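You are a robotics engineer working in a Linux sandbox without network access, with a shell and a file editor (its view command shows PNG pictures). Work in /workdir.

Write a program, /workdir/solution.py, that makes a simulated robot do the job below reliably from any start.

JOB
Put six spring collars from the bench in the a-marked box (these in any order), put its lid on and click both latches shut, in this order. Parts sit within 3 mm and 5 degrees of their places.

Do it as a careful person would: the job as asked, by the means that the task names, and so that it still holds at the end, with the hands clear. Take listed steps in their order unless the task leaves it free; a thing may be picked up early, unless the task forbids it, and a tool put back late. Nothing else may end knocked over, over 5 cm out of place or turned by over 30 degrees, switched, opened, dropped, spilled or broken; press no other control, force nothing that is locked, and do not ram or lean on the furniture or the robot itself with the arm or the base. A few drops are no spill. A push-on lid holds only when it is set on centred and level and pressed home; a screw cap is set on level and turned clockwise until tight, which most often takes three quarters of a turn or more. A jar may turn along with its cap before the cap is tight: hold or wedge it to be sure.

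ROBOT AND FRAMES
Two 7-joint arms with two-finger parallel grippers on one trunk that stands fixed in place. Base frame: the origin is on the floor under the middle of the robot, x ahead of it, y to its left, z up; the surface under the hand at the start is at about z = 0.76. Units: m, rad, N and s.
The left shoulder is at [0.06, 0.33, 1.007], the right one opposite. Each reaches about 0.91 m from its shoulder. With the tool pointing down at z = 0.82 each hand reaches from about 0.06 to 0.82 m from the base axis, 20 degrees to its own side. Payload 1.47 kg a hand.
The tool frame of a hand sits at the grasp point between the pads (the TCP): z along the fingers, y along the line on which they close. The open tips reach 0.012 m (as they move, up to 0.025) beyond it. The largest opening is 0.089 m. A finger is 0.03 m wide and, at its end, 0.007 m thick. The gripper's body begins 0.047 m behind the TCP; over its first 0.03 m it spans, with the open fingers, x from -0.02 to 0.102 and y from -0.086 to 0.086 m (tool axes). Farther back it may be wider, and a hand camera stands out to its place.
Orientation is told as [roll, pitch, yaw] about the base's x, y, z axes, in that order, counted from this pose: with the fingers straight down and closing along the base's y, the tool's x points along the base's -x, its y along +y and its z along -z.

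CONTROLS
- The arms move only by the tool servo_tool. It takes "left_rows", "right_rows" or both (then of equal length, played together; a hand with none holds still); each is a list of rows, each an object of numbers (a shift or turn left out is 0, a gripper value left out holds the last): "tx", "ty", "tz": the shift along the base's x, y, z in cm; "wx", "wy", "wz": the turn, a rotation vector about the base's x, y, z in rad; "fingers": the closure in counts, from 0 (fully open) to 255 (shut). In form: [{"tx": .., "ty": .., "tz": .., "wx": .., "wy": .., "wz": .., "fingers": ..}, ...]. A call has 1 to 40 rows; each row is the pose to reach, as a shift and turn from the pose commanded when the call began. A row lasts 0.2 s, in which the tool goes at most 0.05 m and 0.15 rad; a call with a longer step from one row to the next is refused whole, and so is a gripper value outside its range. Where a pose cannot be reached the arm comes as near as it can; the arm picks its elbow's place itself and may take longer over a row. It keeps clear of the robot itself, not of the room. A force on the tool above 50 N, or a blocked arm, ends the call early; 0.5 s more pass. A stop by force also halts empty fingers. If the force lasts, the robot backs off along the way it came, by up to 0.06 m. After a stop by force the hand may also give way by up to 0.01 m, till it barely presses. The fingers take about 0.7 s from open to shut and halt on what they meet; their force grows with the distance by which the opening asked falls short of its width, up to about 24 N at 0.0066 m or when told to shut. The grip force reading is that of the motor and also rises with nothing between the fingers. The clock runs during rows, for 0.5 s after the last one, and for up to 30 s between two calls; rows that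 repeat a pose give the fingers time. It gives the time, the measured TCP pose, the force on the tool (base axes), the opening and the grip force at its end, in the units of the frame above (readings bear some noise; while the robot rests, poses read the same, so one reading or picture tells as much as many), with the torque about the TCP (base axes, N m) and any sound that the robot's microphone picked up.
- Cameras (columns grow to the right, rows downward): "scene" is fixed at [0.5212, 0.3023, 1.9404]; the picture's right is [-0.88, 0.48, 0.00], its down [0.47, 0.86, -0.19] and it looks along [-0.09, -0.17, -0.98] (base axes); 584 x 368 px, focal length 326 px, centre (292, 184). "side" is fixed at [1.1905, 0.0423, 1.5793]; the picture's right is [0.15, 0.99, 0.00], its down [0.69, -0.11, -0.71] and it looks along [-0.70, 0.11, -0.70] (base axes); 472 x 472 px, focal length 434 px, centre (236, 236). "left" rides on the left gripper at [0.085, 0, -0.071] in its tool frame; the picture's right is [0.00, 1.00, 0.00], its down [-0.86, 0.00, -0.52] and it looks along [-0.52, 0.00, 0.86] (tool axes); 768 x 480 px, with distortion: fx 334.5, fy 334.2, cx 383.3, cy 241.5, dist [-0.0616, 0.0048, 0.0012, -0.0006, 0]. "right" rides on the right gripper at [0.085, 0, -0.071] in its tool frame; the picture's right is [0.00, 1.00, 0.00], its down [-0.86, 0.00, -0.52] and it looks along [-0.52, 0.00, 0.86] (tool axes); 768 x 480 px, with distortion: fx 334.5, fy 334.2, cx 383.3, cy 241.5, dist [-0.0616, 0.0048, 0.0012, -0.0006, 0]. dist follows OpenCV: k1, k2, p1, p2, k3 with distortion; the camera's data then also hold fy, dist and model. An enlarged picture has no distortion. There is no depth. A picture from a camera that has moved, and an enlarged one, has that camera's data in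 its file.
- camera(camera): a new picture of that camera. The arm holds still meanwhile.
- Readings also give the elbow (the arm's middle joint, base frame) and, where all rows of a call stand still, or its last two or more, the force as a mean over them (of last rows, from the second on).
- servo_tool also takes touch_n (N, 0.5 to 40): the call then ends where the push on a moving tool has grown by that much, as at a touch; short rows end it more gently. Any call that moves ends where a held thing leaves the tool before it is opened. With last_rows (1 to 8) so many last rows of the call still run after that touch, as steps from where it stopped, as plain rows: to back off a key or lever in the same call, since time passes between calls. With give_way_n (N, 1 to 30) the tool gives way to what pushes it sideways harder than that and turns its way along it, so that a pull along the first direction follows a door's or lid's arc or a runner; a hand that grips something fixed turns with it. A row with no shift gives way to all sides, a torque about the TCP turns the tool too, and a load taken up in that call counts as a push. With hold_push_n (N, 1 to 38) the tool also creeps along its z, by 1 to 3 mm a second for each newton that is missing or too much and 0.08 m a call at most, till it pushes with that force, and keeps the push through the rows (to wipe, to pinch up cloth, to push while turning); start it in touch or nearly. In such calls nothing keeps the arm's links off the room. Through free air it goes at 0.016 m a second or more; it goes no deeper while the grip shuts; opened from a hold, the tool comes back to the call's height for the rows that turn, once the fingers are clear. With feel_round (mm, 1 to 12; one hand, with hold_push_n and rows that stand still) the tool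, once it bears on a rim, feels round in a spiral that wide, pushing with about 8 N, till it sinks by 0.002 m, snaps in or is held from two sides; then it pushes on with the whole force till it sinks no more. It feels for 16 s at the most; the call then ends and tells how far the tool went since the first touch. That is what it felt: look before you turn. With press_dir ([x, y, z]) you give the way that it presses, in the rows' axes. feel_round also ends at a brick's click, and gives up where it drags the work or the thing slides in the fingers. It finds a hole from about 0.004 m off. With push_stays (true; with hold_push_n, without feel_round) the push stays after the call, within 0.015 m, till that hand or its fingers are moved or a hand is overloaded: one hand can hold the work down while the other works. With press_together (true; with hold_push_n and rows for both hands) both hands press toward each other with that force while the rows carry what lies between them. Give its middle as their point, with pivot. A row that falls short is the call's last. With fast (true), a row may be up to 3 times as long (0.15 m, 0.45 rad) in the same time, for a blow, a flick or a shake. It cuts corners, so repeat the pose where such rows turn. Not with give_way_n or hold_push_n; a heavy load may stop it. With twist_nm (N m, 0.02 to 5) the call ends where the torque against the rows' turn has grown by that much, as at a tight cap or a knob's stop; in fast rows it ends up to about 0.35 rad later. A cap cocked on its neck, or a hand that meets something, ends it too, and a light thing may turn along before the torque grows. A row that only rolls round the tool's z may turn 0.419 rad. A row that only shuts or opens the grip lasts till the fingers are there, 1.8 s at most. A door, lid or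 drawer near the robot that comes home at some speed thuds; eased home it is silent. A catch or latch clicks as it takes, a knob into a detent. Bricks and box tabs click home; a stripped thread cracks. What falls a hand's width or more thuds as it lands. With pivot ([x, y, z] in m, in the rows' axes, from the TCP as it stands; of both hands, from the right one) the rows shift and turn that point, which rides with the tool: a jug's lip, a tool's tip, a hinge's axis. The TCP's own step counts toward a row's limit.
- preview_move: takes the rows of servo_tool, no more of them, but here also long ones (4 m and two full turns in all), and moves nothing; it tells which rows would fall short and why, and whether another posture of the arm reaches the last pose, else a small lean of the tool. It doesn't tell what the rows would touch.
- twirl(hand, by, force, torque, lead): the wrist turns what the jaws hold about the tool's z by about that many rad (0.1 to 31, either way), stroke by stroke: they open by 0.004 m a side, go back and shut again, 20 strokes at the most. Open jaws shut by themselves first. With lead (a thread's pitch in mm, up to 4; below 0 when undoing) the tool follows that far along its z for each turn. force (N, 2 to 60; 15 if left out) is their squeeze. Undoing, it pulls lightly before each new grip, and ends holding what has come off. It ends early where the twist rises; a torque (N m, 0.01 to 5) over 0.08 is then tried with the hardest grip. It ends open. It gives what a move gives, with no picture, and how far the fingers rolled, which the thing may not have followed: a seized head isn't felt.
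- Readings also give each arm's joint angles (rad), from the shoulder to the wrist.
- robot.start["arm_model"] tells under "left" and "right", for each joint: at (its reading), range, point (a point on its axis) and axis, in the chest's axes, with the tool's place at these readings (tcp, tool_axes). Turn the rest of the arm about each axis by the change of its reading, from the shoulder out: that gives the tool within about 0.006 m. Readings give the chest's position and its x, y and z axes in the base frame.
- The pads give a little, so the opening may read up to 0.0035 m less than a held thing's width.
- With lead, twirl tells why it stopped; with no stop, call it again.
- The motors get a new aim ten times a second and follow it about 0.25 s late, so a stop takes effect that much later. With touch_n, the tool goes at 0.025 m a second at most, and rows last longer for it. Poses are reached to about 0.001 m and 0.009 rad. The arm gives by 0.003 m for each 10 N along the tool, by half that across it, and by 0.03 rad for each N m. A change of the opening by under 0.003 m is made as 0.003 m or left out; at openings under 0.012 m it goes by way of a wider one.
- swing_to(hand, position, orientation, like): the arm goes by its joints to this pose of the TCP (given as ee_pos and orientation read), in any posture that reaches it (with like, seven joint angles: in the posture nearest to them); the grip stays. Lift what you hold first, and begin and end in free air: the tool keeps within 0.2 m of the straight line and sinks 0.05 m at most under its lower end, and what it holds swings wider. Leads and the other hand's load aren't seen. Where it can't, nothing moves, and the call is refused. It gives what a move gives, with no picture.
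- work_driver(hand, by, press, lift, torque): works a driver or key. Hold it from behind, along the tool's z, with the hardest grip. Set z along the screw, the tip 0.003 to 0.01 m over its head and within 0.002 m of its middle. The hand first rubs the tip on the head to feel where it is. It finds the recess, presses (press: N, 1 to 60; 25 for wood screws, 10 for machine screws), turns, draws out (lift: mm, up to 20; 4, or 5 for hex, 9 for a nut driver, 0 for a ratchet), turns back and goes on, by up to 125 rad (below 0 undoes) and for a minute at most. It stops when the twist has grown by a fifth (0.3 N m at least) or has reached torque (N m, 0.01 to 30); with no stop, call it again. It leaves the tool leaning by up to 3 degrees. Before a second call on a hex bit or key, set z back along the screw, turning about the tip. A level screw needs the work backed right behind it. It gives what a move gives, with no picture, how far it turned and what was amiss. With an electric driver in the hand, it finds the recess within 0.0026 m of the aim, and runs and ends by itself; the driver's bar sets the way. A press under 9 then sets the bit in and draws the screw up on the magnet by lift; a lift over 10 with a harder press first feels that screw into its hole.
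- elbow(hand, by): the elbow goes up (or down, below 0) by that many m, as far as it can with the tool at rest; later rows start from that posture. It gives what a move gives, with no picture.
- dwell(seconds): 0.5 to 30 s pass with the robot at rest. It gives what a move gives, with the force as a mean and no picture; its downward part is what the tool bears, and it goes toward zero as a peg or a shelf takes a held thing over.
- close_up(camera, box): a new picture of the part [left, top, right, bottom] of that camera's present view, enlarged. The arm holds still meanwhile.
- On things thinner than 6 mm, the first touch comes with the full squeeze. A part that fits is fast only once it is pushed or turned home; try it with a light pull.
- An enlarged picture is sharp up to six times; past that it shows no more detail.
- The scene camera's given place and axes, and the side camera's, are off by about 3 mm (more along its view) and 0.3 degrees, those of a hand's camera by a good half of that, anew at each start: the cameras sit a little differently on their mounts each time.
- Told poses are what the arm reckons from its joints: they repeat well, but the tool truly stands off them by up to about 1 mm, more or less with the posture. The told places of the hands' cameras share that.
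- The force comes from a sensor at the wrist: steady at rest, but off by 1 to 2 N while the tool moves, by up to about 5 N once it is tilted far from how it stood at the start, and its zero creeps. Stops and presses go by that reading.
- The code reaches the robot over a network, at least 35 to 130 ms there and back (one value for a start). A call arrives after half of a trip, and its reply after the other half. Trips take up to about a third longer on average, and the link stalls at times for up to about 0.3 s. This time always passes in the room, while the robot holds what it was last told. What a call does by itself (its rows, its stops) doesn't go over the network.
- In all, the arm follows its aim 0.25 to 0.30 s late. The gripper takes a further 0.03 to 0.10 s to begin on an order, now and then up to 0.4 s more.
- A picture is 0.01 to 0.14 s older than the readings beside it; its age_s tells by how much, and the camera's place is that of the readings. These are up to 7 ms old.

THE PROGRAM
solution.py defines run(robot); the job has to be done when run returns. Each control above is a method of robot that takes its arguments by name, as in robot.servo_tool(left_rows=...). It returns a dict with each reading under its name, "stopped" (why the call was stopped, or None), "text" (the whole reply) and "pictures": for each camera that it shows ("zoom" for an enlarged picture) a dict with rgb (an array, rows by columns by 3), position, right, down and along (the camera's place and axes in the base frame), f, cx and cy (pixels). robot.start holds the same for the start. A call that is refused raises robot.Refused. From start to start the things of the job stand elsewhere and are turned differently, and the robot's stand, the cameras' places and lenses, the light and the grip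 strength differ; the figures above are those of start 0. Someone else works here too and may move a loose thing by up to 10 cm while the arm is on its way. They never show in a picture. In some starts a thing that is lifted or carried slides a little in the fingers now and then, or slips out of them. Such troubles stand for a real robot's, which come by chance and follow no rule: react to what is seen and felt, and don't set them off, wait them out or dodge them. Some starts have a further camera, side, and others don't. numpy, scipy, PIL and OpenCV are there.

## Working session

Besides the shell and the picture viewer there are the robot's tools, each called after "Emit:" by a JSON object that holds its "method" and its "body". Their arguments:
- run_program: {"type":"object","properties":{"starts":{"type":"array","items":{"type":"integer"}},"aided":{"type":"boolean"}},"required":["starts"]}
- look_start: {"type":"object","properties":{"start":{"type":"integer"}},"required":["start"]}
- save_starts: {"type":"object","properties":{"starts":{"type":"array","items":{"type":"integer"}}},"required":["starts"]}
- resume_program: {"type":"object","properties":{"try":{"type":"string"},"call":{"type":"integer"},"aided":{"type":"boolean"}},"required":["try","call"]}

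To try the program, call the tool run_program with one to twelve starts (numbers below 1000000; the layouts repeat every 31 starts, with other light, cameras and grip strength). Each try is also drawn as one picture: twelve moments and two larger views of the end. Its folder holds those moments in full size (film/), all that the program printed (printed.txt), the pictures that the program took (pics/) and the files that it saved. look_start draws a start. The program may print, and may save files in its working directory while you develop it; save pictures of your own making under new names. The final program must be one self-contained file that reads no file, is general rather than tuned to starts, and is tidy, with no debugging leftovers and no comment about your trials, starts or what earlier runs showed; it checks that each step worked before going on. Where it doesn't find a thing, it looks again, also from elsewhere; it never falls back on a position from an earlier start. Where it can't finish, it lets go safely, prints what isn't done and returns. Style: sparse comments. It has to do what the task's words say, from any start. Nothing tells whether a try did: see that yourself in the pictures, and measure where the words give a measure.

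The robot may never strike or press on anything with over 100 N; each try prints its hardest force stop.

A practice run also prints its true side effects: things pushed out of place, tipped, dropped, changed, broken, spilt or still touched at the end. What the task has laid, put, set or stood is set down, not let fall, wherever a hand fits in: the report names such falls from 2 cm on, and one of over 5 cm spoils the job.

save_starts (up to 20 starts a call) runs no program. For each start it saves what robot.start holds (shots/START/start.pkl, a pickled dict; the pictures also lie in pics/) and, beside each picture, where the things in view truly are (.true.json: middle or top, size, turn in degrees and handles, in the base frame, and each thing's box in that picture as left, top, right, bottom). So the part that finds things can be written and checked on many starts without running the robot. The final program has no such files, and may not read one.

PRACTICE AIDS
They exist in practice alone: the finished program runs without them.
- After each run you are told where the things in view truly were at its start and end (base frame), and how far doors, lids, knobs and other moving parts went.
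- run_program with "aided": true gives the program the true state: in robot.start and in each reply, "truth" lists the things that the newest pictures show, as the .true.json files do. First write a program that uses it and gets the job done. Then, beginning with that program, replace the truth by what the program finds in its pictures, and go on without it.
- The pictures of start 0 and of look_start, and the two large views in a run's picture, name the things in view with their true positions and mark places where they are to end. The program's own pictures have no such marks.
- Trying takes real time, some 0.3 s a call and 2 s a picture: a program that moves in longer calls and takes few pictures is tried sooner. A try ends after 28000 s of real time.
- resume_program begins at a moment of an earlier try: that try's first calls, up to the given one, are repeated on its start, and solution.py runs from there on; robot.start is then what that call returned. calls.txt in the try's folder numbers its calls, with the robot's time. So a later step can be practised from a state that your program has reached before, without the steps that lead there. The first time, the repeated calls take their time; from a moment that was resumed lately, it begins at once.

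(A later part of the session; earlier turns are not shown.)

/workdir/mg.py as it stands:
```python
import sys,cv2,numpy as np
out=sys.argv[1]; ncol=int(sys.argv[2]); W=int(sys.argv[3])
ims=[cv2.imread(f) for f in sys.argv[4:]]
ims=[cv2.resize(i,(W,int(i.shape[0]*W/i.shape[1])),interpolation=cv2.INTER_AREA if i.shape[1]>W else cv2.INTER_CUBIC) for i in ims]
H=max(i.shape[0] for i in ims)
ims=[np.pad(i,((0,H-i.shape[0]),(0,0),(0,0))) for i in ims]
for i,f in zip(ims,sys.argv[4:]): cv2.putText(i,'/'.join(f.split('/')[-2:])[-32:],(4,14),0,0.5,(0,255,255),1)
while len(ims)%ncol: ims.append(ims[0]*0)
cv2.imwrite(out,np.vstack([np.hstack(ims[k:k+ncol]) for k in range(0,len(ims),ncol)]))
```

Emit:
{"method": "run_program", "body": {"starts": [217,219,221,223,225,228,230,232,235,238,241,244]}}

```text
start 217: the program ran to its end; ended at 465 s after 263 calls; force stops 0; side effects: none; picture: runs/069_start217/film.png
truly, at the start (base frame, m): spring collar middle [0.412, -0.054, 0.771], turned -7.0 degrees; A-marked box top [0.504, 0.268, 0.763], turned -149.0 degrees; spring collar middle [0.557, -0.04, 0.771], turned 0.0 degrees; spring collar middle [0.41, 0.04, 0.771], turned 0.0 degrees; spring collar middle [0.613, -0.191, 0.771], turned -7.0 degrees; spring collar middle [0.69, 0.028, 0.771], turned -92.0 degrees; spring collar middle [0.441, -0.172, 0.771], turned -12.0 degrees; A-marked box middle [0.504, 0.268, 0.848], turned -149.0 degrees; A-marked box lid middle [0.511, 0.579, 0.768], turned -166.0 degrees; A-marked box rear latch middle [0.384, 0.195, 0.911], turned to 165.0 degrees (shut 0.0, open 165.0); grey latch tongue middle [0.376, 0.19, 0.904], turned to 0.0 degrees (shut 0.0, open 20.0); A-marked box front latch middle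 [0.625, 0.34, 0.911], turned to 165.0 degrees (shut 0.0, open 165.0); grey latch tongue middle [0.633, 0.345, 0.904], turned to 0.0 degrees (shut 0.0, open 20.0); collar grip middle [0.391, -0.066, 0.775], turned to -0.0 degrees (shut 0.0, open 40.0); collar grip middle [0.39, 0.026, 0.775], turned to -0.0 degrees (shut 0.0, open 40.0); collar grip middle [0.419, -0.181, 0.775], turned to -0.0 degrees (shut 0.0, open 40.0)
truly, at the end (base frame, m): spring collar middle [0.472, 0.245, 0.774], turned 35.0 degrees; A-marked box top [0.505, 0.268, 0.763], turned -149.0 degrees; spring collar middle [0.471, 0.241, 0.795], turned 34.0 degrees; spring collar middle [0.535, 0.302, 0.795], turned -145.0 degrees; spring collar middle [0.475, 0.235, 0.816], turned 26.0 degrees; spring collar middle [0.533, 0.296, 0.816], turned -148.0 degrees; A-marked box middle [0.505, 0.268, 0.848], turned -149.0 degrees; A-marked box lid middle [0.505, 0.267, 0.933], turned -149.0 degrees; grey strap end middle [0.47, 0.246, 0.937], turned to 0.0 degrees (shut 0.0, open 33.0); A-marked box lid handle middle [0.505, 0.267, 0.937], slid to -0.0 (shut 0.0, open 0.022); grey strap end middle [0.54, 0.288, 0.937], turned to 0.0 degrees (shut 0.0, open 33.0); grey latch tongue middle [0.392, 0.2, 0.943], turned to -0.0 degrees (shut 0.0, open 20.0); A-marked box rear latch middle [0.386, 0.196, 0.933], turned to -0.0 degrees (shut 0.0, open 165.0); grey latch tongue middle [0.617, 0.336, 0.943], turned to -0.0 degrees (shut 0.0, open 20.0); A-marked box front latch middle [0.623, 0.34, 0.933], turned to -0.0 degrees (shut 0.0, open 165.0)
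truly, parts that move: A-marked box rear latch turns from 0 (shut) to 165 (open) degrees: 165 at the start, -0 to 165 on the way, -0 at the end; grey latch tongue turns from 0 (shut) to 20 (open) degrees: 0 at the start, 0 to 0 on the way, 0 at the end; A-marked box front latch turns from 0 (shut) to 165 (open) degrees: 165 at the start, -0 to 165 on the way, -0 at the end; grey latch tongue turns from 0 (shut) to 20 (open) degrees: 0 at the start, 0 to 0 on the way, 0 at the end; collar grip turns from 0 (shut) to 40 (open) degrees: -0 at the start, -0 to -0 on the way, -0 at the end; collar grip turns from 0 (shut) to 40 (open) degrees: -0 at the start, -0 to -0 on the way, -0 at the end; collar grip turns from 0 (shut) to 40 (open) degrees: -0 at the start, -0 to -0 on the way, -0 at the end; collar grip turns from 0 (shut) to 40 (open) degrees: -0 at the start, -0 to -0 on the way, -0 at the end
Done.

start 219: the program ran to its end; ended at 575 s after 407 calls; force stops 0; side effects: none; picture: runs/069_start219/film.png
truly, at the start (base frame, m): spring collar middle [0.523, -0.066, 0.771], turned -5.0 degrees; A-marked box top [0.697, 0.3, 0.763], turned -74.0 degrees; spring collar middle [0.52, 0.041, 0.771], turned -3.0 degrees; spring collar middle [0.808, -0.006, 0.771], turned -102.0 degrees; spring collar middle [0.67, -0.05, 0.771], turned 0.0 degrees; spring collar middle [0.72, -0.199, 0.771], turned -7.0 degrees; spring collar middle [0.526, -0.19, 0.771], turned 13.0 degrees; A-marked box middle [0.697, 0.3, 0.848], turned -74.0 degrees; A-marked box lid middle [0.584, 0.609, 0.768], turned -2.0 degrees; collar grip middle [0.502, -0.079, 0.775], turned to -0.0 degrees (shut 0.0, open 40.0); collar grip middle [0.5, 0.028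, 0.775], turned to -0.0 degrees (shut 0.0, open 40.0); collar grip middle [0.51, -0.208, 0.775], turned to -0.0 degrees (shut 0.0, open 40.0); collar grip middle [0.65, -0.064, 0.775], turned to -0.0 degrees (shut 0.0, open 40.0)
truly, at the end (base frame, m): spring collar middle [0.676, 0.337, 0.774], turned -74.0 degrees; spring collar middle [0.676, 0.332, 0.795], turned -74.0 degrees; spring collar middle [0.715, 0.264, 0.815], turned 108.0 degrees; spring collar middle [0.675, 0.338, 0.815], turned -72.0 degrees; A-marked box middle [0.696, 0.3, 0.848], turned -74.0 degrees; A-marked box lid middle [0.696, 0.3, 0.933], turned -74.0 degrees; grey latch tongue middle [0.66, 0.427, 0.943], turned to -0.0 degrees (shut 0.0, open 20.0); A-marked box front latch middle [0.658, 0.434, 0.933], turned to -0.0 degrees (shut 0.0, open 165.0)
truly, parts that move: collar grip turns from 0 (shut) to 40 (open) degrees: -0 at the start, -0 to -0 on the way, -0 at the end; collar grip turns from 0 (shut) to 40 (open) degrees: -0 at the start, -0 to -0 on the way, -0 at the end; collar grip turns from 0 (shut) to 40 (open) degrees: -0 at the start, -0 to -0 on the way, -0 at the end; collar grip turns from 0 (shut) to 40 (open) degrees: -0 at the start, -0 to -0 on the way, -0 at the end; A-marked box front latch turns from 0 (shut) to 165 (open) degrees: 165 at the start, -0 to 165 on the way, -0 at the end; grey latch tongue turns from 0 (shut) to 20 (open) degrees: 0 at the start, 0 to 0 on the way, 0 at the end; A-marked box rear latch turns from 0 (shut) to 165 (open) degrees: 165 at the start, -0 to 165 on the way, -0 at the end; grey latch tongue turns from 0 (shut) to 20 (open) degrees: 0 at the start, 0 to 0 on the way, 0 at the end
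no clear way for the left hand; trying again
no clear way for the left hand; trying again
no clear way for the left hand; trying again
no clear way for the left hand; trying again
Done.

start 221: the program ran to its end; ended at 459 s after 264 calls; force stops 0; side effects: none; picture: runs/069_start221/film.png
truly, at the start (base frame, m): spring collar middle [0.689, -0.177, 0.771], turned -110.0 degrees; A-marked box top [0.543, 0.105, 0.763], turned -26.0 degrees; spring collar middle [0.65, -0.331, 0.771], turned 6.0 degrees; spring collar middle [0.393, -0.204, 0.771], turned -3.0 degrees; spring collar middle [0.41, -0.11, 0.771], turned 0.0 degrees; spring collar middle [0.539, -0.212, 0.771], turned -2.0 degrees; spring collar middle [0.47, -0.335, 0.771], turned -16.0 degrees; A-marked box middle [0.543, 0.105, 0.848], turned -26.0 degrees; A-marked box lid middle [0.549, 0.443, 0.768], turned 15.0 degrees; A-marked box front latch middle [0.417, 0.167, 0.911], turned to 165.0 degrees (shut 0.0, open 165.0); grey latch tongue middle [0.408, 0.171, 0.904], turned to 0.0 degrees (shut 0.0, open 20.0); collar grip middle [0.373, -0.216, 0.775], turned to -0.0 degrees (shut 0.0, open 40.0); collar grip middle [0.447, -0.343, 0.775], turned to -0.0 degrees (shut 0.0, open 40.0); collar grip middle [0.39, -0.124, 0.775], turned to -0.0 degrees (shut 0.0, open 40.0); collar grip middle [0.519, -0.225, 0.775], turned to -0.0 degrees (shut 0.0, open 40.0); A-marked box rear latch middle [0.669, 0.043, 0.911], turned to 165.0 degrees (shut 0.0, open 165.0)
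truly, at the end (base frame, m): spring collar middle [0.583, 0.094, 0.774], turned 153.0 degrees; A-marked box top [0.547, 0.106, 0.763], turned -28.0 degrees; spring collar middle [0.5, 0.114, 0.774], turned -26.0 degrees; spring collar middle [0.572, 0.097, 0.794], turned 151.0 degrees; spring collar middle [0.507, 0.11, 0.795], turned -30.0 degrees; spring collar middle [0.569, 0.098, 0.815], turned 152.0 degrees; spring collar middle [0.498, 0.112, 0.815], turned -29.0 degrees; A-marked box middle [0.547, 0.106, 0.848], turned -28.0 degrees; A-marked box lid middle [0.547, 0.106, 0.933], turned -28.0 degrees; red gym shorts middle [0.452, 0.716, 0.79], its own corners (two of the hem, then the upper outer ends) [[0.408, 0.603, 0.785], [0.381, 0.718, 0.761], [0.528, 0.752, 0.762], [0.428, 0.582, 0.767]], the middle of its top edge [0.575, 0.681, 0.776], 19% lying open
truly, parts that move: A-marked box front latch turns from 0 (shut) to 165 (open) degrees: 165 at the start, -0 to 165 on the way, -0 at the end; grey latch tongue turns from 0 (shut) to 20 (open) degrees: 0 at the start, 0 to 1.6 on the way, -0 at the end; collar grip turns from 0 (shut) to 40 (open) degrees: -0 at the start, -0 to -0 on the way, -0 at the end; collar grip turns from 0 (shut) to 40 (open) degrees: -0 at the start, -0 to -0 on the way, -0 at the end; collar grip turns from 0 (shut) to 40 (open) degrees: -0 at the start, -0 to -0 on the way, -0 at the end; collar grip turns from 0 (shut) to 40 (open) degrees: -0 at the start, -0 to -0 on the way, -0 at the end; A-marked box rear latch turns from 0 (shut) to 165 (open) degrees: 165 at the start, -0 to 165 on the way, -0 at the end; grey latch tongue turns from 0 (shut) to 20 (open) degrees: 0 at the start, 0 to 0 on the way, 0 at the end
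Done.

start 223: the program ran to its end; ended at 580 s after 383 calls; force stops 0; side effects: none; picture: runs/069_start223/film.png
truly, at the start (base frame, m): spring collar middle [0.759, -0.076, 0.771], turned -94.0 degrees; A-marked box top [0.612, 0.207, 0.763], turned 77.0 degrees; spring collar middle [0.447, -0.008, 0.771], turned 0.0 degrees; spring collar middle [0.621, -0.057, 0.771], turned -2.0 degrees; spring collar middle [0.528, -0.241, 0.771], turned 15.0 degrees; spring collar middle [0.441, -0.106, 0.771], turned -1.0 degrees; spring collar middle [0.689, -0.216, 0.771], turned 2.0 degrees; A-marked box middle [0.612, 0.207, 0.848], turned 77.0 degrees; A-marked box lid middle [0.615, 0.545, 0.768], turned -3.0 degrees; A-marked box front latch middle [0.58, 0.07, 0.911], turned to 165.0 degrees (shut 0.0, open 165.0); grey latch tongue middle [0.578, 0.061, 0.904], turned to 0.0 degrees (shut 0.0, open 20.0); A-marked box rear latch middle [0.644, 0.344, 0.911], turned to 165.0 degrees (shut 0.0, open 165.0); grey latch tongue middle [0.646, 0.354, 0.904], turned to 0.0 degrees (shut 0.0, open 20.0); collar grip middle [0.421, -0.119, 0.775], turned to -0.0 degrees (shut 0.0, open 40.0); collar grip middle [0.428, -0.022, 0.775], turned to -0.0 degrees (shut 0.0, open 40.0); collar grip middle [0.513, -0.26, 0.775], turned to -0.0 degrees (shut 0.0, open 40.0)
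truly, at the end (base frame, m): spring collar middle [0.611, 0.249, 0.795], turned -108.0 degrees; spring collar middle [0.611, 0.163, 0.815], turned 78.0 degrees; spring collar middle [0.612, 0.25, 0.815], turned -103.0 degrees; A-marked box middle [0.613, 0.206, 0.848], turned 77.0 degrees; A-marked box lid middle [0.613, 0.206, 0.933], turned 77.0 degrees
truly, parts that move: A-marked box front latch turns from 0 (shut) to 165 (open) degrees: 165 at the start, -0 to 165 on the way, -0 at the end; grey latch tongue turns from 0 (shut) to 20 (open) degrees: 0 at the start, 0 to 0 on the way, 0 at the end; A-marked box rear latch turns from 0 (shut) to 165 (open) degrees: 165 at the start, -0 to 165 on the way, -0 at the end; grey latch tongue turns from 0 (shut) to 20 (open) degrees: 0 at the start, 0 to 0 on the way, 0 at the end; collar grip turns from 0 (shut) to 40 (open) degrees: -0 at the start, -0 to -0 on the way, -0 at the end; collar grip turns from 0 (shut) to 40 (open) degrees: -0 at the start, -0 to -0 on the way, -0 at the end; collar grip turns from 0 (shut) to 40 (open) degrees: -0 at the start, -0 to -0 on the way, -0 at the end; collar grip turns from 0 (shut) to 40 (open) degrees: -0 at the start, -0 to -0 on the way, -0 at the end
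no clear way for the left hand; trying again
no clear way for the left hand; trying again
no clear way for the left hand; trying again
the lid slipped from the fingers; trying again
the lid slipped from the fingers; trying again
Done.

start 225: the program ran to its end; ended at 443 s after 265 calls; force stops 0; side effects: none; picture: runs/069_start225/film.png
truly, at the start (base frame, m): spring collar middle [0.394, -0.006, 0.771], turned 8.0 degrees; A-marked box top [0.518, 0.28, 0.763], turned 89.0 degrees; spring collar middle [0.481, -0.245, 0.771], turned -12.0 degrees; spring collar middle [0.41, -0.114, 0.771], turned 0.0 degrees; spring collar middle [0.565, -0.041, 0.771], turned -3.0 degrees; spring collar middle [0.702, -0.054, 0.771], turned -99.0 degrees; spring collar middle [0.65, -0.247, 0.771], turned -24.0 degrees; A-marked box middle [0.518, 0.28, 0.848], turned 89.0 degrees; A-marked box lid middle [0.474, 0.563, 0.768], turned 6.0 degrees; A-marked box front latch middle [0.515, 0.139, 0.911], turned to 165.0 degrees (shut 0.0, open 165.0); grey latch tongue middle [0.515, 0.129, 0.904], turned to 0.0 degrees (shut 0.0, open 20.0); collar grip middle [0.39, -0.128, 0.775], turned to -0.0 degrees (shut 0.0, open 40.0); collar grip middle [0.377, -0.023, 0.775], turned to -0.0 degrees (shut 0.0, open 40.0); A-marked box rear latch middle [0.52, 0.42, 0.911], turned to 165.0 degrees (shut 0.0, open 165.0); collar grip middle [0.459, -0.254, 0.775], turned to -0.0 degrees (shut 0.0, open 40.0); collar grip middle [0.545, -0.054, 0.775], turned to -0.0 degrees (shut 0.0, open 40.0)
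truly, at the end (base frame, m): spring collar middle [0.528, 0.245, 0.774], turned 88.0 degrees; A-marked box top [0.518, 0.279, 0.763], turned 89.0 degrees; spring collar middle [0.511, 0.32, 0.774], turned -89.0 degrees; spring collar middle [0.524, 0.243, 0.795], turned 89.0 degrees; spring collar middle [0.511, 0.317, 0.795], turned -94.0 degrees; spring collar middle [0.526, 0.239, 0.815], turned 90.0 degrees; spring collar middle [0.509, 0.324, 0.815], turned -89.0 degrees; A-marked box middle [0.518, 0.279, 0.848], turned 89.0 degrees; A-marked box lid middle [0.519, 0.279, 0.933], turned 89.0 degrees; grey latch tongue middle [0.52, 0.41, 0.943], turned to -0.0 degrees (shut 0.0, open 20.0); A-marked box rear latch middle [0.52, 0.418, 0.933], turned to -0.0 degrees (shut 0.0, open 165.0); grey strap end middle [0.52, 0.319, 0.937], turned to 0.0 degrees (shut 0.0, open 33.0); A-marked box lid handle middle [0.519, 0.279, 0.937], slid to -0.0 (shut 0.0, open 0.022); collar grip middle [0.494, 0.343, 0.819], turned to -0.0 degrees (shut 0.0, open 40.0); grey strap end middle [0.518, 0.238, 0.937], turned to 0.0 degrees (shut 0.0, open 33.0)
truly, parts that move: A-marked box front latch turns from 0 (shut) to 165 (open) degrees: 165 at the start, -0 to 165 on the way, -0 at the end; grey latch tongue turns from 0 (shut) to 20 (open) degrees: 0 at the start, 0 to 1.9 on the way, -0 at the end; collar grip turns from 0 (shut) to 40 (open) degrees: -0 at the start, -0 to -0 on the way, -0 at the end; collar grip turns from 0 (shut) to 40 (open) degrees: -0 at the start, -0 to -0 on the way, -0 at the end; A-marked box rear latch turns from 0 (shut) to 165 (open) degrees: 165 at the start, -0 to 165 on the way, -0 at the end; collar grip turns from 0 (shut) to 40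 (open) degrees: -0 at the start, -0 to -0 on the way, -0 at the end; collar grip turns from 0 (shut) to 40 (open) degrees: -0 at the start, -0 to -0 on the way, -0 at the end; grey latch tongue turns from 0 (shut) to 20 (open) degrees: 0 at the start, 0 to 0 on the way, 0 at the end
Done.

start 228: the program ran to its end; ended at 461 s after 269 calls; force stops 0; side effects: none; picture: runs/069_start228/film.png
truly, at the start (base frame, m): spring collar middle [0.641, -0.213, 0.771], turned -2.0 degrees; A-marked box top [0.525, 0.23, 0.763], turned 107.0 degrees; spring collar middle [0.403, 0.0, 0.771], turned 9.0 degrees; spring collar middle [0.714, -0.053, 0.771], turned -105.0 degrees; spring collar middle [0.571, -0.06, 0.771], turned -3.0 degrees; spring collar middle [0.41, -0.126, 0.771], turned -8.0 degrees; spring collar middle [0.428, -0.244, 0.771], turned 0.0 degrees; A-marked box middle [0.525, 0.23, 0.848], turned 107.0 degrees; A-marked box lid middle [0.493, 0.568, 0.768], turned 179.0 degrees; A-marked box front latch middle [0.567, 0.096, 0.911], turned to 165.0 degrees (shut 0.0, open 165.0); A-marked box rear latch middle [0.483, 0.364, 0.911], turned to 165.0 degrees (shut 0.0, open 165.0); grey latch tongue middle [0.57, 0.087, 0.904], turned to 0.0 degrees (shut 0.0, open 20.0); grey latch tongue middle [0.48, 0.374, 0.904], turned to 0.0 degrees (shut 0.0, open 20.0); collar grip middle [0.389, -0.137, 0.775], turned to -0.0 degrees (shut 0.0, open 40.0); collar grip middle [0.386, -0.017, 0.775], turned to -0.0 degrees (shut 0.0, open 40.0); collar grip middle [0.408, -0.258, 0.775], turned to -0.0 degrees (shut 0.0, open 40.0)
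truly, at the end (base frame, m): spring collar middle [0.547, 0.195, 0.774], turned 109.0 degrees; A-marked box top [0.527, 0.229, 0.763], turned 107.0 degrees; spring collar middle [0.504, 0.266, 0.774], turned -71.0 degrees; spring collar middle [0.549, 0.192, 0.795], turned 109.0 degrees; spring collar middle [0.504, 0.266, 0.795], turned -74.0 degrees; spring collar middle [0.551, 0.189, 0.815], turned 109.0 degrees; spring collar middle [0.504, 0.266, 0.816], turned -72.0 degrees; A-marked box middle [0.527, 0.229, 0.848], turned 107.0 degrees; A-marked box lid middle [0.527, 0.229, 0.933], turned 107.0 degrees; grey latch tongue middle [0.488, 0.355, 0.943], turned to -0.0 degrees (shut 0.0, open 20.0); A-marked box rear latch middle [0.485, 0.362, 0.933], turned to -0.0 degrees (shut 0.0, open 165.0); grey strap end middle [0.515, 0.268, 0.937], turned to 0.0 degrees (shut 0.0, open 33.0)
truly, parts that move: A-marked box front latch turns from 0 (shut) to 165 (open) degrees: 165 at the start, -0 to 165 on the way, -0 at the end; A-marked box rear latch turns from 0 (shut) to 165 (open) degrees: 165 at the start, -0 to 165 on the way, -0 at the end; grey latch tongue turns from 0 (shut) to 20 (open) degrees: 0 at the start, 0 to 0 on the way, 0 at the end; grey latch tongue turns from 0 (shut) to 20 (open) degrees: 0 at the start, 0 to 0 on the way, 0 at the end; collar grip turns from 0 (shut) to 40 (open) degrees: -0 at the start, -0 to -0 on the way, -0 at the end; collar grip turns from 0 (shut) to 40 (open) degrees: -0 at the start, -0 to -0 on the way, -0 at the end; collar grip turns from 0 (shut) to 40 (open) degrees: -0 at the start, -0 to -0 on the way, -0 at the end; collar grip turns from 0 (shut) to 40 (open) degrees: -0 at the start, -0 to -0 on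 the way, -0 at the end
Done.

start 230: the program ran to its end; ended at 495 s after 300 calls; force stops 0; side effects: none; picture: runs/069_start230/film.png
truly, at the start (base frame, m): spring collar middle [0.504, -0.368, 0.771], turned 4.0 degrees; A-marked box top [0.595, 0.048, 0.763], turned -87.0 degrees; spring collar middle [0.781, -0.395, 0.771], turned 1.0 degrees; spring collar middle [0.653, -0.269, 0.771], turned -3.0 degrees; spring collar middle [0.823, -0.15, 0.771], turned -62.0 degrees; spring collar middle [0.49, -0.256, 0.771], turned -6.0 degrees; spring collar middle [0.532, -0.159, 0.771], turned 0.0 degrees; A-marked box middle [0.595, 0.048, 0.848], turned -87.0 degrees; A-marked box lid middle [0.592, 0.36, 0.768], turned 2.0 degrees; A-marked box front latch middle [0.587, 0.188, 0.911], turned to 165.0 degrees (shut 0.0, open 165.0); grey latch tongue middle [0.587, 0.198, 0.904], turned to 0.0 degrees (shut 0.0, open 20.0); A-marked box rear latch middle [0.603, -0.093, 0.911], turned to 165.0 degrees (shut 0.0, open 165.0); grey latch tongue middle [0.603, -0.103, 0.904], turned to 0.0 degrees (shut 0.0, open 20.0); collar grip middle [0.469, -0.268, 0.775], turned to -0.0 degrees (shut 0.0, open 40.0); collar grip middle [0.512, -0.173, 0.775], turned to -0.0 degrees (shut 0.0, open 40.0); collar grip middle [0.486, -0.383, 0.775], turned to -0.0 degrees (shut 0.0, open 40.0)
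truly, at the end (base frame, m): spring collar middle [0.587, 0.089, 0.774], turned -87.0 degrees; spring collar middle [0.586, 0.098, 0.795], turned -86.0 degrees; spring collar middle [0.614, 0.006, 0.816], turned 94.0 degrees; spring collar middle [0.587, 0.095, 0.815], turned -91.0 degrees; A-marked box middle [0.596, 0.048, 0.848], turned -88.0 degrees; A-marked box lid middle [0.596, 0.048, 0.933], turned -88.0 degrees
truly, parts that move: A-marked box front latch turns from 0 (shut) to 165 (open) degrees: 165 at the start, -0 to 165 on the way, -0 at the end; grey latch tongue turns from 0 (shut) to 20 (open) degrees: 0 at the start, 0 to 0 on the way, 0 at the end; A-marked box rear latch turns from 0 (shut) to 165 (open) degrees: 165 at the start, -0 to 165 on the way, -0 at the end; grey latch tongue turns from 0 (shut) to 20 (open) degrees: 0 at the start, 0 to 0 on the way, 0 at the end; collar grip turns from 0 (shut) to 40 (open) degrees: -0 at the start, -0 to -0 on the way, -0 at the end; collar grip turns from 0 (shut) to 40 (open) degrees: -0 at the start, -0 to -0 on the way, -0 at the end; collar grip turns from 0 (shut) to 40 (open) degrees: -0 at the start, -0 to -0 on the way, -0 at the end; grey strap end turns from 0 (shut) to 33 (open) degrees: -0 at the start, -0 to -0 on the way, 0 at the end
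the fingers came down on something; trying again
Done.

start 232: the program ran to its end; ended at 541 s after 313 calls; force stops 0; side effects: none; picture: runs/069_start232/film.png
truly, at the start (base frame, m): spring collar middle [0.443, -0.286, 0.771], turned 25.0 degrees; A-marked box top [0.531, 0.208, 0.763], turned 163.0 degrees; spring collar middle [0.41, -0.06, 0.771], turned 0.0 degrees; spring collar middle [0.726, -0.091, 0.771], turned -78.0 degrees; spring collar middle [0.57, -0.15, 0.771], turned 0.0 degrees; spring collar middle [0.678, -0.276, 0.771], turned -14.0 degrees; spring collar middle [0.41, -0.154, 0.771], turned -12.0 degrees; A-marked box middle [0.531, 0.208, 0.848], turned 163.0 degrees; A-marked box lid middle [0.516, 0.517, 0.768], turned 3.0 degrees; A-marked box rear latch middle [0.396, 0.249, 0.911], turned to 165.0 degrees (shut 0.0, open 165.0); grey latch tongue middle [0.387, 0.252, 0.904], turned to 0.0 degrees (shut 0.0, open 20.0); collar grip middle [0.39, -0.074, 0.775], turned to -0.0 degrees (shut 0.0, open 40.0); collar grip middle [0.388, -0.164, 0.775], turned to -0.0 degrees (shut 0.0, open 40.0); collar grip middle [0.55, -0.164, 0.775], turned to -0.0 degrees (shut 0.0, open 40.0); collar grip middle [0.431, -0.307, 0.775], turned to -0.0 degrees (shut 0.0, open 40.0); A-marked box front latch middle [0.665, 0.167, 0.911], turned to 165.0 degrees (shut 0.0, open 165.0)
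truly, at the end (base frame, m): A-marked box top [0.532, 0.208, 0.763], turned 163.0 degrees; spring collar middle [0.491, 0.214, 0.774], turned -15.0 degrees; spring collar middle [0.574, 0.204, 0.795], turned 164.0 degrees; spring collar middle [0.491, 0.211, 0.795], turned -17.0 degrees; spring collar middle [0.571, 0.202, 0.816], turned 163.0 degrees; spring collar middle [0.485, 0.211, 0.815], turned -14.0 degrees; A-marked box middle [0.532, 0.208, 0.848], turned 163.0 degrees; A-marked box lid middle [0.532, 0.208, 0.933], turned -17.0 degrees; grey latch tongue middle [0.406, 0.247, 0.943], turned to -0.0 degrees (shut 0.0, open 20.0); A-marked box rear latch middle [0.399, 0.249, 0.933], turned to -0.0 degrees (shut 0.0, open 165.0); red gym shorts middle [0.452, 0.766, 0.79], its own corners (two of the hem, then the upper outer ends) [[0.408, 0.653, 0.785], [0.381, 0.768, 0.761], [0.528, 0.802, 0.762], [0.428, 0.632, 0.767]], the middle of its top edge [0.575, 0.731, 0.776], 19% lying open; grey strap end middle [0.493, 0.22, 0.937], turned to 0.0 degrees (shut 0.0, open 33.0)
truly, parts that move: A-marked box rear latch turns from 0 (shut) to 165 (open) degrees: 165 at the start, -0 to 165 on the way, -0 at the end; grey latch tongue turns from 0 (shut) to 20 (open) degrees: 0 at the start, 0 to 1.2 on the way, -0 at the end; collar grip turns from 0 (shut) to 40 (open) degrees: -0 at the start, -0 to -0 on the way, -0 at the end; collar grip turns from 0 (shut) to 40 (open) degrees: -0 at the start, -0 to -0 on the way, -0 at the end; collar grip turns from 0 (shut) to 40 (open) degrees: -0 at the start, -0 to -0 on the way, -0 at the end; collar grip turns from 0 (shut) to 40 (open) degrees: -0 at the start, -0 to -0 on the way, -0 at the end; A-marked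 box front latch turns from 0 (shut) to 165 (open) degrees: 165 at the start, -0 to 165 on the way, -0 at the end; grey latch tongue turns from 0 (shut) to 20 (open) degrees: 0 at the start, 0 to 0 on the way, 0 at the end
Done.

start 235: the program ran to its end; ended at 479 s after 273 calls; force stops 0; side effects: none; picture: runs/069_start235/film.png
truly, at the start (base frame, m): spring collar middle [0.755, -0.065, 0.771], turned -80.0 degrees; A-marked box top [0.656, 0.26, 0.763], turned -58.0 degrees; spring collar middle [0.702, -0.228, 0.771], turned -14.0 degrees; spring collar middle [0.434, -0.248, 0.771], turned -5.0 degrees; spring collar middle [0.616, -0.112, 0.771], turned -5.0 degrees; spring collar middle [0.445, -0.008, 0.771], turned 14.0 degrees; spring collar middle [0.438, -0.123, 0.771], turned -5.0 degrees; A-marked box middle [0.656, 0.26, 0.848], turned -58.0 degrees; A-marked box lid middle [0.506, 0.55, 0.768], turned 0.0 degrees; collar grip middle [0.418, -0.136, 0.775], turned to -0.0 degrees (shut 0.0, open 40.0); collar grip middle [0.43, -0.026, 0.775], turned to -0.0 degrees (shut 0.0, open 40.0); collar grip middle [0.413, -0.26, 0.775], turned to -0.0 degrees (shut 0.0, open 40.0); A-marked box front latch middle [0.582, 0.38, 0.911], turned to 165.0 degrees (shut 0.0, open 165.0); grey latch tongue middle [0.577, 0.388, 0.904], turned to 0.0 degrees (shut 0.0, open 20.0); collar grip middle [0.595, -0.124, 0.775], turned to -0.0 degrees (shut 0.0, open 40.0)
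truly, at the end (base frame, m): spring collar middle [0.63, 0.289, 0.774], turned -60.0 degrees; spring collar middle [0.633, 0.289, 0.795], turned -59.0 degrees; spring collar middle [0.687, 0.228, 0.816], turned 123.0 degrees; spring collar middle [0.629, 0.291, 0.815], turned -59.0 degrees; A-marked box middle [0.657, 0.26, 0.848], turned -59.0 degrees; A-marked box lid middle [0.658, 0.26, 0.933], turned -59.0 degrees; A-marked box front latch middle [0.586, 0.379, 0.933], turned to -0.0 degrees (shut 0.0, open 165.0); grey latch tongue middle [0.59, 0.373, 0.943], turned to -0.0 degrees (shut 0.0, open 20.0)
truly, parts that move: collar grip turns from 0 (shut) to 40 (open) degrees: -0 at the start, -0 to -0 on the way, -0 at the end; collar grip turns from 0 (shut) to 40 (open) degrees: -0 at the start, -0 to -0 on the way, -0 at the end; collar grip turns from 0 (shut) to 40 (open) degrees: -0 at the start, -0 to -0 on the way, -0 at the end; A-marked box front latch turns from 0 (shut) to 165 (open) degrees: 165 at the start, -0 to 165 on the way, -0 at the end; grey latch tongue turns from 0 (shut) to 20 (open) degrees: 0 at the start, 0 to 1.8 on the way, -0 at the end; collar grip turns from 0 (shut) to 40 (open) degrees: -0 at the start, -0 to -0 on the way, -0 at the end; grey latch tongue turns from 0 (shut) to 20 (open) degrees: 0 at the start, 0 to 0 on the way, 0 at the end; A-marked box rear latch turns from 0 (shut) to 165 (open) degrees: 165 at the start, -0 to 165 on the way, -0 at the end
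Done.

start 238: the program ran to its end; ended at 429 s after 245 calls; force stops 0; side effects: none; picture: runs/069_start238/film.png
truly, at the start (base frame, m): spring collar middle [0.358, -0.157, 0.771], turned 5.0 degrees; A-marked box top [0.494, 0.109, 0.763], turned -153.0 degrees; spring collar middle [0.659, -0.21, 0.771], turned -104.0 degrees; spring collar middle [0.351, -0.386, 0.771], turned -11.0 degrees; spring collar middle [0.372, -0.267, 0.771], turned -6.0 degrees; spring collar middle [0.522, -0.229, 0.771], turned -1.0 degrees; spring collar middle [0.595, -0.371, 0.771], turned -15.0 degrees; A-marked box middle [0.494, 0.109, 0.848], turned -153.0 degrees; A-marked box lid middle [0.492, 0.418, 0.768], turned 178.0 degrees; A-marked box rear latch middle [0.369, 0.045, 0.911], turned to 165.0 degrees (shut 0.0, open 165.0); grey latch tongue middle [0.36, 0.04, 0.904], turned to 0.0 degrees (shut 0.0, open 20.0); A-marked box front latch middle [0.619, 0.173, 0.911], turned to 165.0 degrees (shut 0.0, open 165.0); grey latch tongue middle [0.628, 0.177, 0.904], turned to 0.0 degrees (shut 0.0, open 20.0); collar grip middle [0.351, -0.278, 0.775], turned to -0.0 degrees (shut 0.0, open 40.0); collar grip middle [0.34, -0.172, 0.775], turned to -0.0 degrees (shut 0.0, open 40.0); collar grip middle [0.329, -0.396, 0.775], turned to -0.0 degrees (shut 0.0, open 40.0)
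truly, at the end (base frame, m): spring collar middle [0.458, 0.078, 0.795], turned 29.0 degrees; spring collar middle [0.462, 0.076, 0.815], turned 27.0 degrees; spring collar middle [0.525, 0.136, 0.816], turned -149.0 degrees; A-marked box middle [0.496, 0.108, 0.848], turned -152.0 degrees; A-marked box lid middle [0.496, 0.107, 0.933], turned -152.0 degrees; red gym shorts middle [0.402, 0.666, 0.79], its own corners (two of the hem, then the upper outer ends) [[0.358, 0.554, 0.785], [0.331, 0.668, 0.761], [0.478, 0.702, 0.762], [0.378, 0.532, 0.767]], the middle of its top edge [0.525, 0.631, 0.776], 19% lying open
truly, parts that move: A-marked box rear latch turns from 0 (shut) to 165 (open) degrees: 165 at the start, -0 to 165 on the way, -0 at the end; grey latch tongue turns from 0 (shut) to 20 (open) degrees: 0 at the start, 0 to 0 on the way, 0 at the end; A-marked box front latch turns from 0 (shut) to 165 (open) degrees: 165 at the start, -0 to 165 on the way, -0 at the end; grey latch tongue turns from 0 (shut) to 20 (open) degrees: 0 at the start, 0 to 0 on the way, 0 at the end; collar grip turns from 0 (shut) to 40 (open) degrees: -0 at the start, -0 to -0 on the way, -0 at the end; collar grip turns from 0 (shut) to 40 (open) degrees: -0 at the start, -0 to -0 on the way, -0 at the end; collar grip turns from 0 (shut) to 40 (open) degrees: -0 at the start, -0 to -0 on the way, -0 at the end; grey strap end turns from 0 (shut) to 33 (open) degrees: -0 at the start, -0 to -0 on the way, 0 at the end
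Done.

start 241: the program ran to its end; ended at 455 s after 265 calls; force stops 0; side effects: none; picture: runs/069_start241/film.png
truly, at the start (base frame, m): spring collar middle [0.41, -0.01, 0.771], turned 0.0 degrees; A-marked box top [0.547, 0.223, 0.763], turned 75.0 degrees; spring collar middle [0.566, -0.109, 0.771], turned -1.0 degrees; spring collar middle [0.442, -0.241, 0.771], turned 6.0 degrees; spring collar middle [0.413, -0.11, 0.771], turned -18.0 degrees; spring collar middle [0.646, -0.25, 0.771], turned -20.0 degrees; spring collar middle [0.718, -0.075, 0.771], turned -91.0 degrees; A-marked box middle [0.547, 0.223, 0.848], turned 75.0 degrees; A-marked box lid middle [0.51, 0.543, 0.768], turned -13.0 degrees; A-marked box front latch middle [0.51, 0.087, 0.911], turned to 165.0 degrees (shut 0.0, open 165.0); grey latch tongue middle [0.508, 0.078, 0.904], turned to 0.0 degrees (shut 0.0, open 20.0); collar grip middle [0.39, -0.118, 0.775], turned to -0.0 degrees (shut 0.0, open 40.0); collar grip middle [0.39, -0.024, 0.775], turned to -0.0 degrees (shut 0.0, open 40.0); collar grip middle [0.425, -0.257, 0.775], turned to -0.0 degrees (shut 0.0, open 40.0); A-marked box rear latch middle [0.584, 0.359, 0.911], turned to 165.0 degrees (shut 0.0, open 165.0); grey latch tongue middle [0.586, 0.368, 0.904], turned to 0.0 degrees (shut 0.0, open 20.0)
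truly, at the end (base frame, m): spring collar middle [0.548, 0.272, 0.774], turned -101.0 degrees; spring collar middle [0.549, 0.271, 0.795], turned -99.0 degrees; spring collar middle [0.549, 0.269, 0.815], turned -104.0 degrees; A-marked box middle [0.547, 0.223, 0.848], turned 75.0 degrees; A-marked box lid middle [0.548, 0.223, 0.933], turned 75.0 degrees; grey latch tongue middle [0.581, 0.35, 0.943], turned to -0.0 degrees (shut 0.0, open 20.0); A-marked box rear latch middle [0.583, 0.358, 0.933], turned to -0.0 degrees (shut 0.0, open 165.0); grey strap end middle [0.559, 0.262, 0.937], turned to 0.0 degrees (shut 0.0, open 33.0)
truly, parts that move: A-marked box front latch turns from 0 (shut) to 165 (open) degrees: 165 at the start, -0 to 165 on the way, -0 at the end; grey latch tongue turns from 0 (shut) to 20 (open) degrees: 0 at the start, 0 to 0 on the way, 0 at the end; collar grip turns from 0 (shut) to 40 (open) degrees: -0 at the start, -0 to -0 on the way, -0 at the end; collar grip turns from 0 (shut) to 40 (open) degrees: -0 at the start, -0 to -0 on the way, -0 at the end; collar grip turns from 0 (shut) to 40 (open) degrees: -0 at the start, -0 to -0 on the way, -0 at the end; A-marked box rear latch turns from 0 (shut) to 165 (open) degrees: 165 at the start, -0 to 165 on the way, -0 at the end; grey latch tongue turns from 0 (shut) to 20 (open) degrees: 0 at the start, 0 to 0 on the way, 0 at the end; collar grip turns from 0 (shut) to 40 (open) degrees: -0 at the start, -0 to -0 on the way, -0 at the end
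Done.

start 244: the program ran to its end; ended at 513 s after 301 calls; force stops 0; side effects: none; picture: runs/069_start244/film.png
truly, at the start (base frame, m): spring collar middle [0.724, -0.142, 0.771], turned -59.0 degrees; A-marked box top [0.458, 0.138, 0.763], turned -77.0 degrees; spring collar middle [0.41, -0.11, 0.771], turned 0.0 degrees; spring collar middle [0.569, -0.21, 0.771], turned -1.0 degrees; spring collar middle [0.735, -0.334, 0.771], turned -8.0 degrees; spring collar middle [0.408, -0.213, 0.771], turned -3.0 degrees; spring collar middle [0.478, -0.342, 0.771], turned -4.0 degrees; A-marked box middle [0.458, 0.138, 0.848], turned -77.0 degrees; A-marked box lid middle [0.544, 0.449, 0.768], turned 3.0 degrees; A-marked box front latch middle [0.426, 0.275, 0.911], turned to 165.0 degrees (shut 0.0, open 165.0); A-marked box rear latch middle [0.49, 0.001, 0.911], turned to 165.0 degrees (shut 0.0, open 165.0); grey latch tongue middle [0.492, -0.009, 0.904], turned to 0.0 degrees (shut 0.0, open 20.0); grey latch tongue middle [0.424, 0.284, 0.904], turned to 0.0 degrees (shut 0.0, open 20.0); collar grip middle [0.39, -0.124, 0.775], turned to -0.0 degrees (shut 0.0, open 40.0); collar grip middle [0.388, -0.226, 0.775], turned to -0.0 degrees (shut 0.0, open 40.0); collar grip middle [0.549, -0.224, 0.775], turned to -0.0 degrees (shut 0.0, open 40.0)
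truly, at the end (base frame, m): spring collar middle [0.435, 0.178, 0.795], turned -80.0 degrees; spring collar middle [0.435, 0.176, 0.815], turned -82.0 degrees; A-marked box middle [0.458, 0.137, 0.848], turned -78.0 degrees; A-marked box lid middle [0.459, 0.137, 0.933], turned -78.0 degrees; A-marked box front latch middle [0.429, 0.273, 0.933], turned to -0.0 degrees (shut 0.0, open 165.0); grey latch tongue middle [0.43, 0.265, 0.943], turned to -0.0 degrees (shut 0.0, open 20.0); red gym shorts middle [0.452, 0.716, 0.79], its own corners (two of the hem, then the upper outer ends) [[0.408, 0.603, 0.785], [0.381, 0.718, 0.761], [0.528, 0.752, 0.762], [0.428, 0.582, 0.767]], the middle of its top edge [0.575, 0.681, 0.776], 19% lying open
truly, parts that move: A-marked box front latch turns from 0 (shut) to 165 (open) degrees: 165 at the start, -0 to 165 on the way, -0 at the end; A-marked box rear latch turns from 0 (shut) to 165 (open) degrees: 165 at the start, -0 to 165 on the way, -0 at the end; grey latch tongue turns from 0 (shut) to 20 (open) degrees: 0 at the start, 0 to 0 on the way, 0 at the end; grey latch tongue turns from 0 (shut) to 20 (open) degrees: 0 at the start, 0 to 0 on the way, 0 at the end; collar grip turns from 0 (shut) to 40 (open) degrees: -0 at the start, -0 to -0 on the way, -0 at the end; collar grip turns from 0 (shut) to 40 (open) degrees: -0 at the start, -0 to -0 on the way, -0 at the end; collar grip turns from 0 (shut) to 40 (open) degrees: -0 at the start, -0 to -0 on the way, -0 at the end; collar grip turns from 0 (shut) to 40 (open) degrees: -0 at the start, -0 to 0.2 on the way, -0 at the end
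the lid does not lie level on the box; trying again
the lid does not lie level on the box; trying again
Done.
```

```bash
cd /workdir && ls runs/069_start219 runs/069_start219/film && python mg.py /tmp/ends069.png 4 400 $(for s in 217 219 221 223 225 228 230 232 235 238 241 244; do ls runs/069_start$s/film/* | sort | tail -1; done)
```

```text
runs/069_start219:
calls.txt
film
film.png
pics
printed.txt
solution.py

runs/069_start219/film:
00_0s.png
01_29s.png
02_60s.png
03_101s.png
04_130s.png
05_166s.png
06_214s.png
07_251s.png
08_279s.png
09_380s.png
10_470s.png
11_575s.png
```

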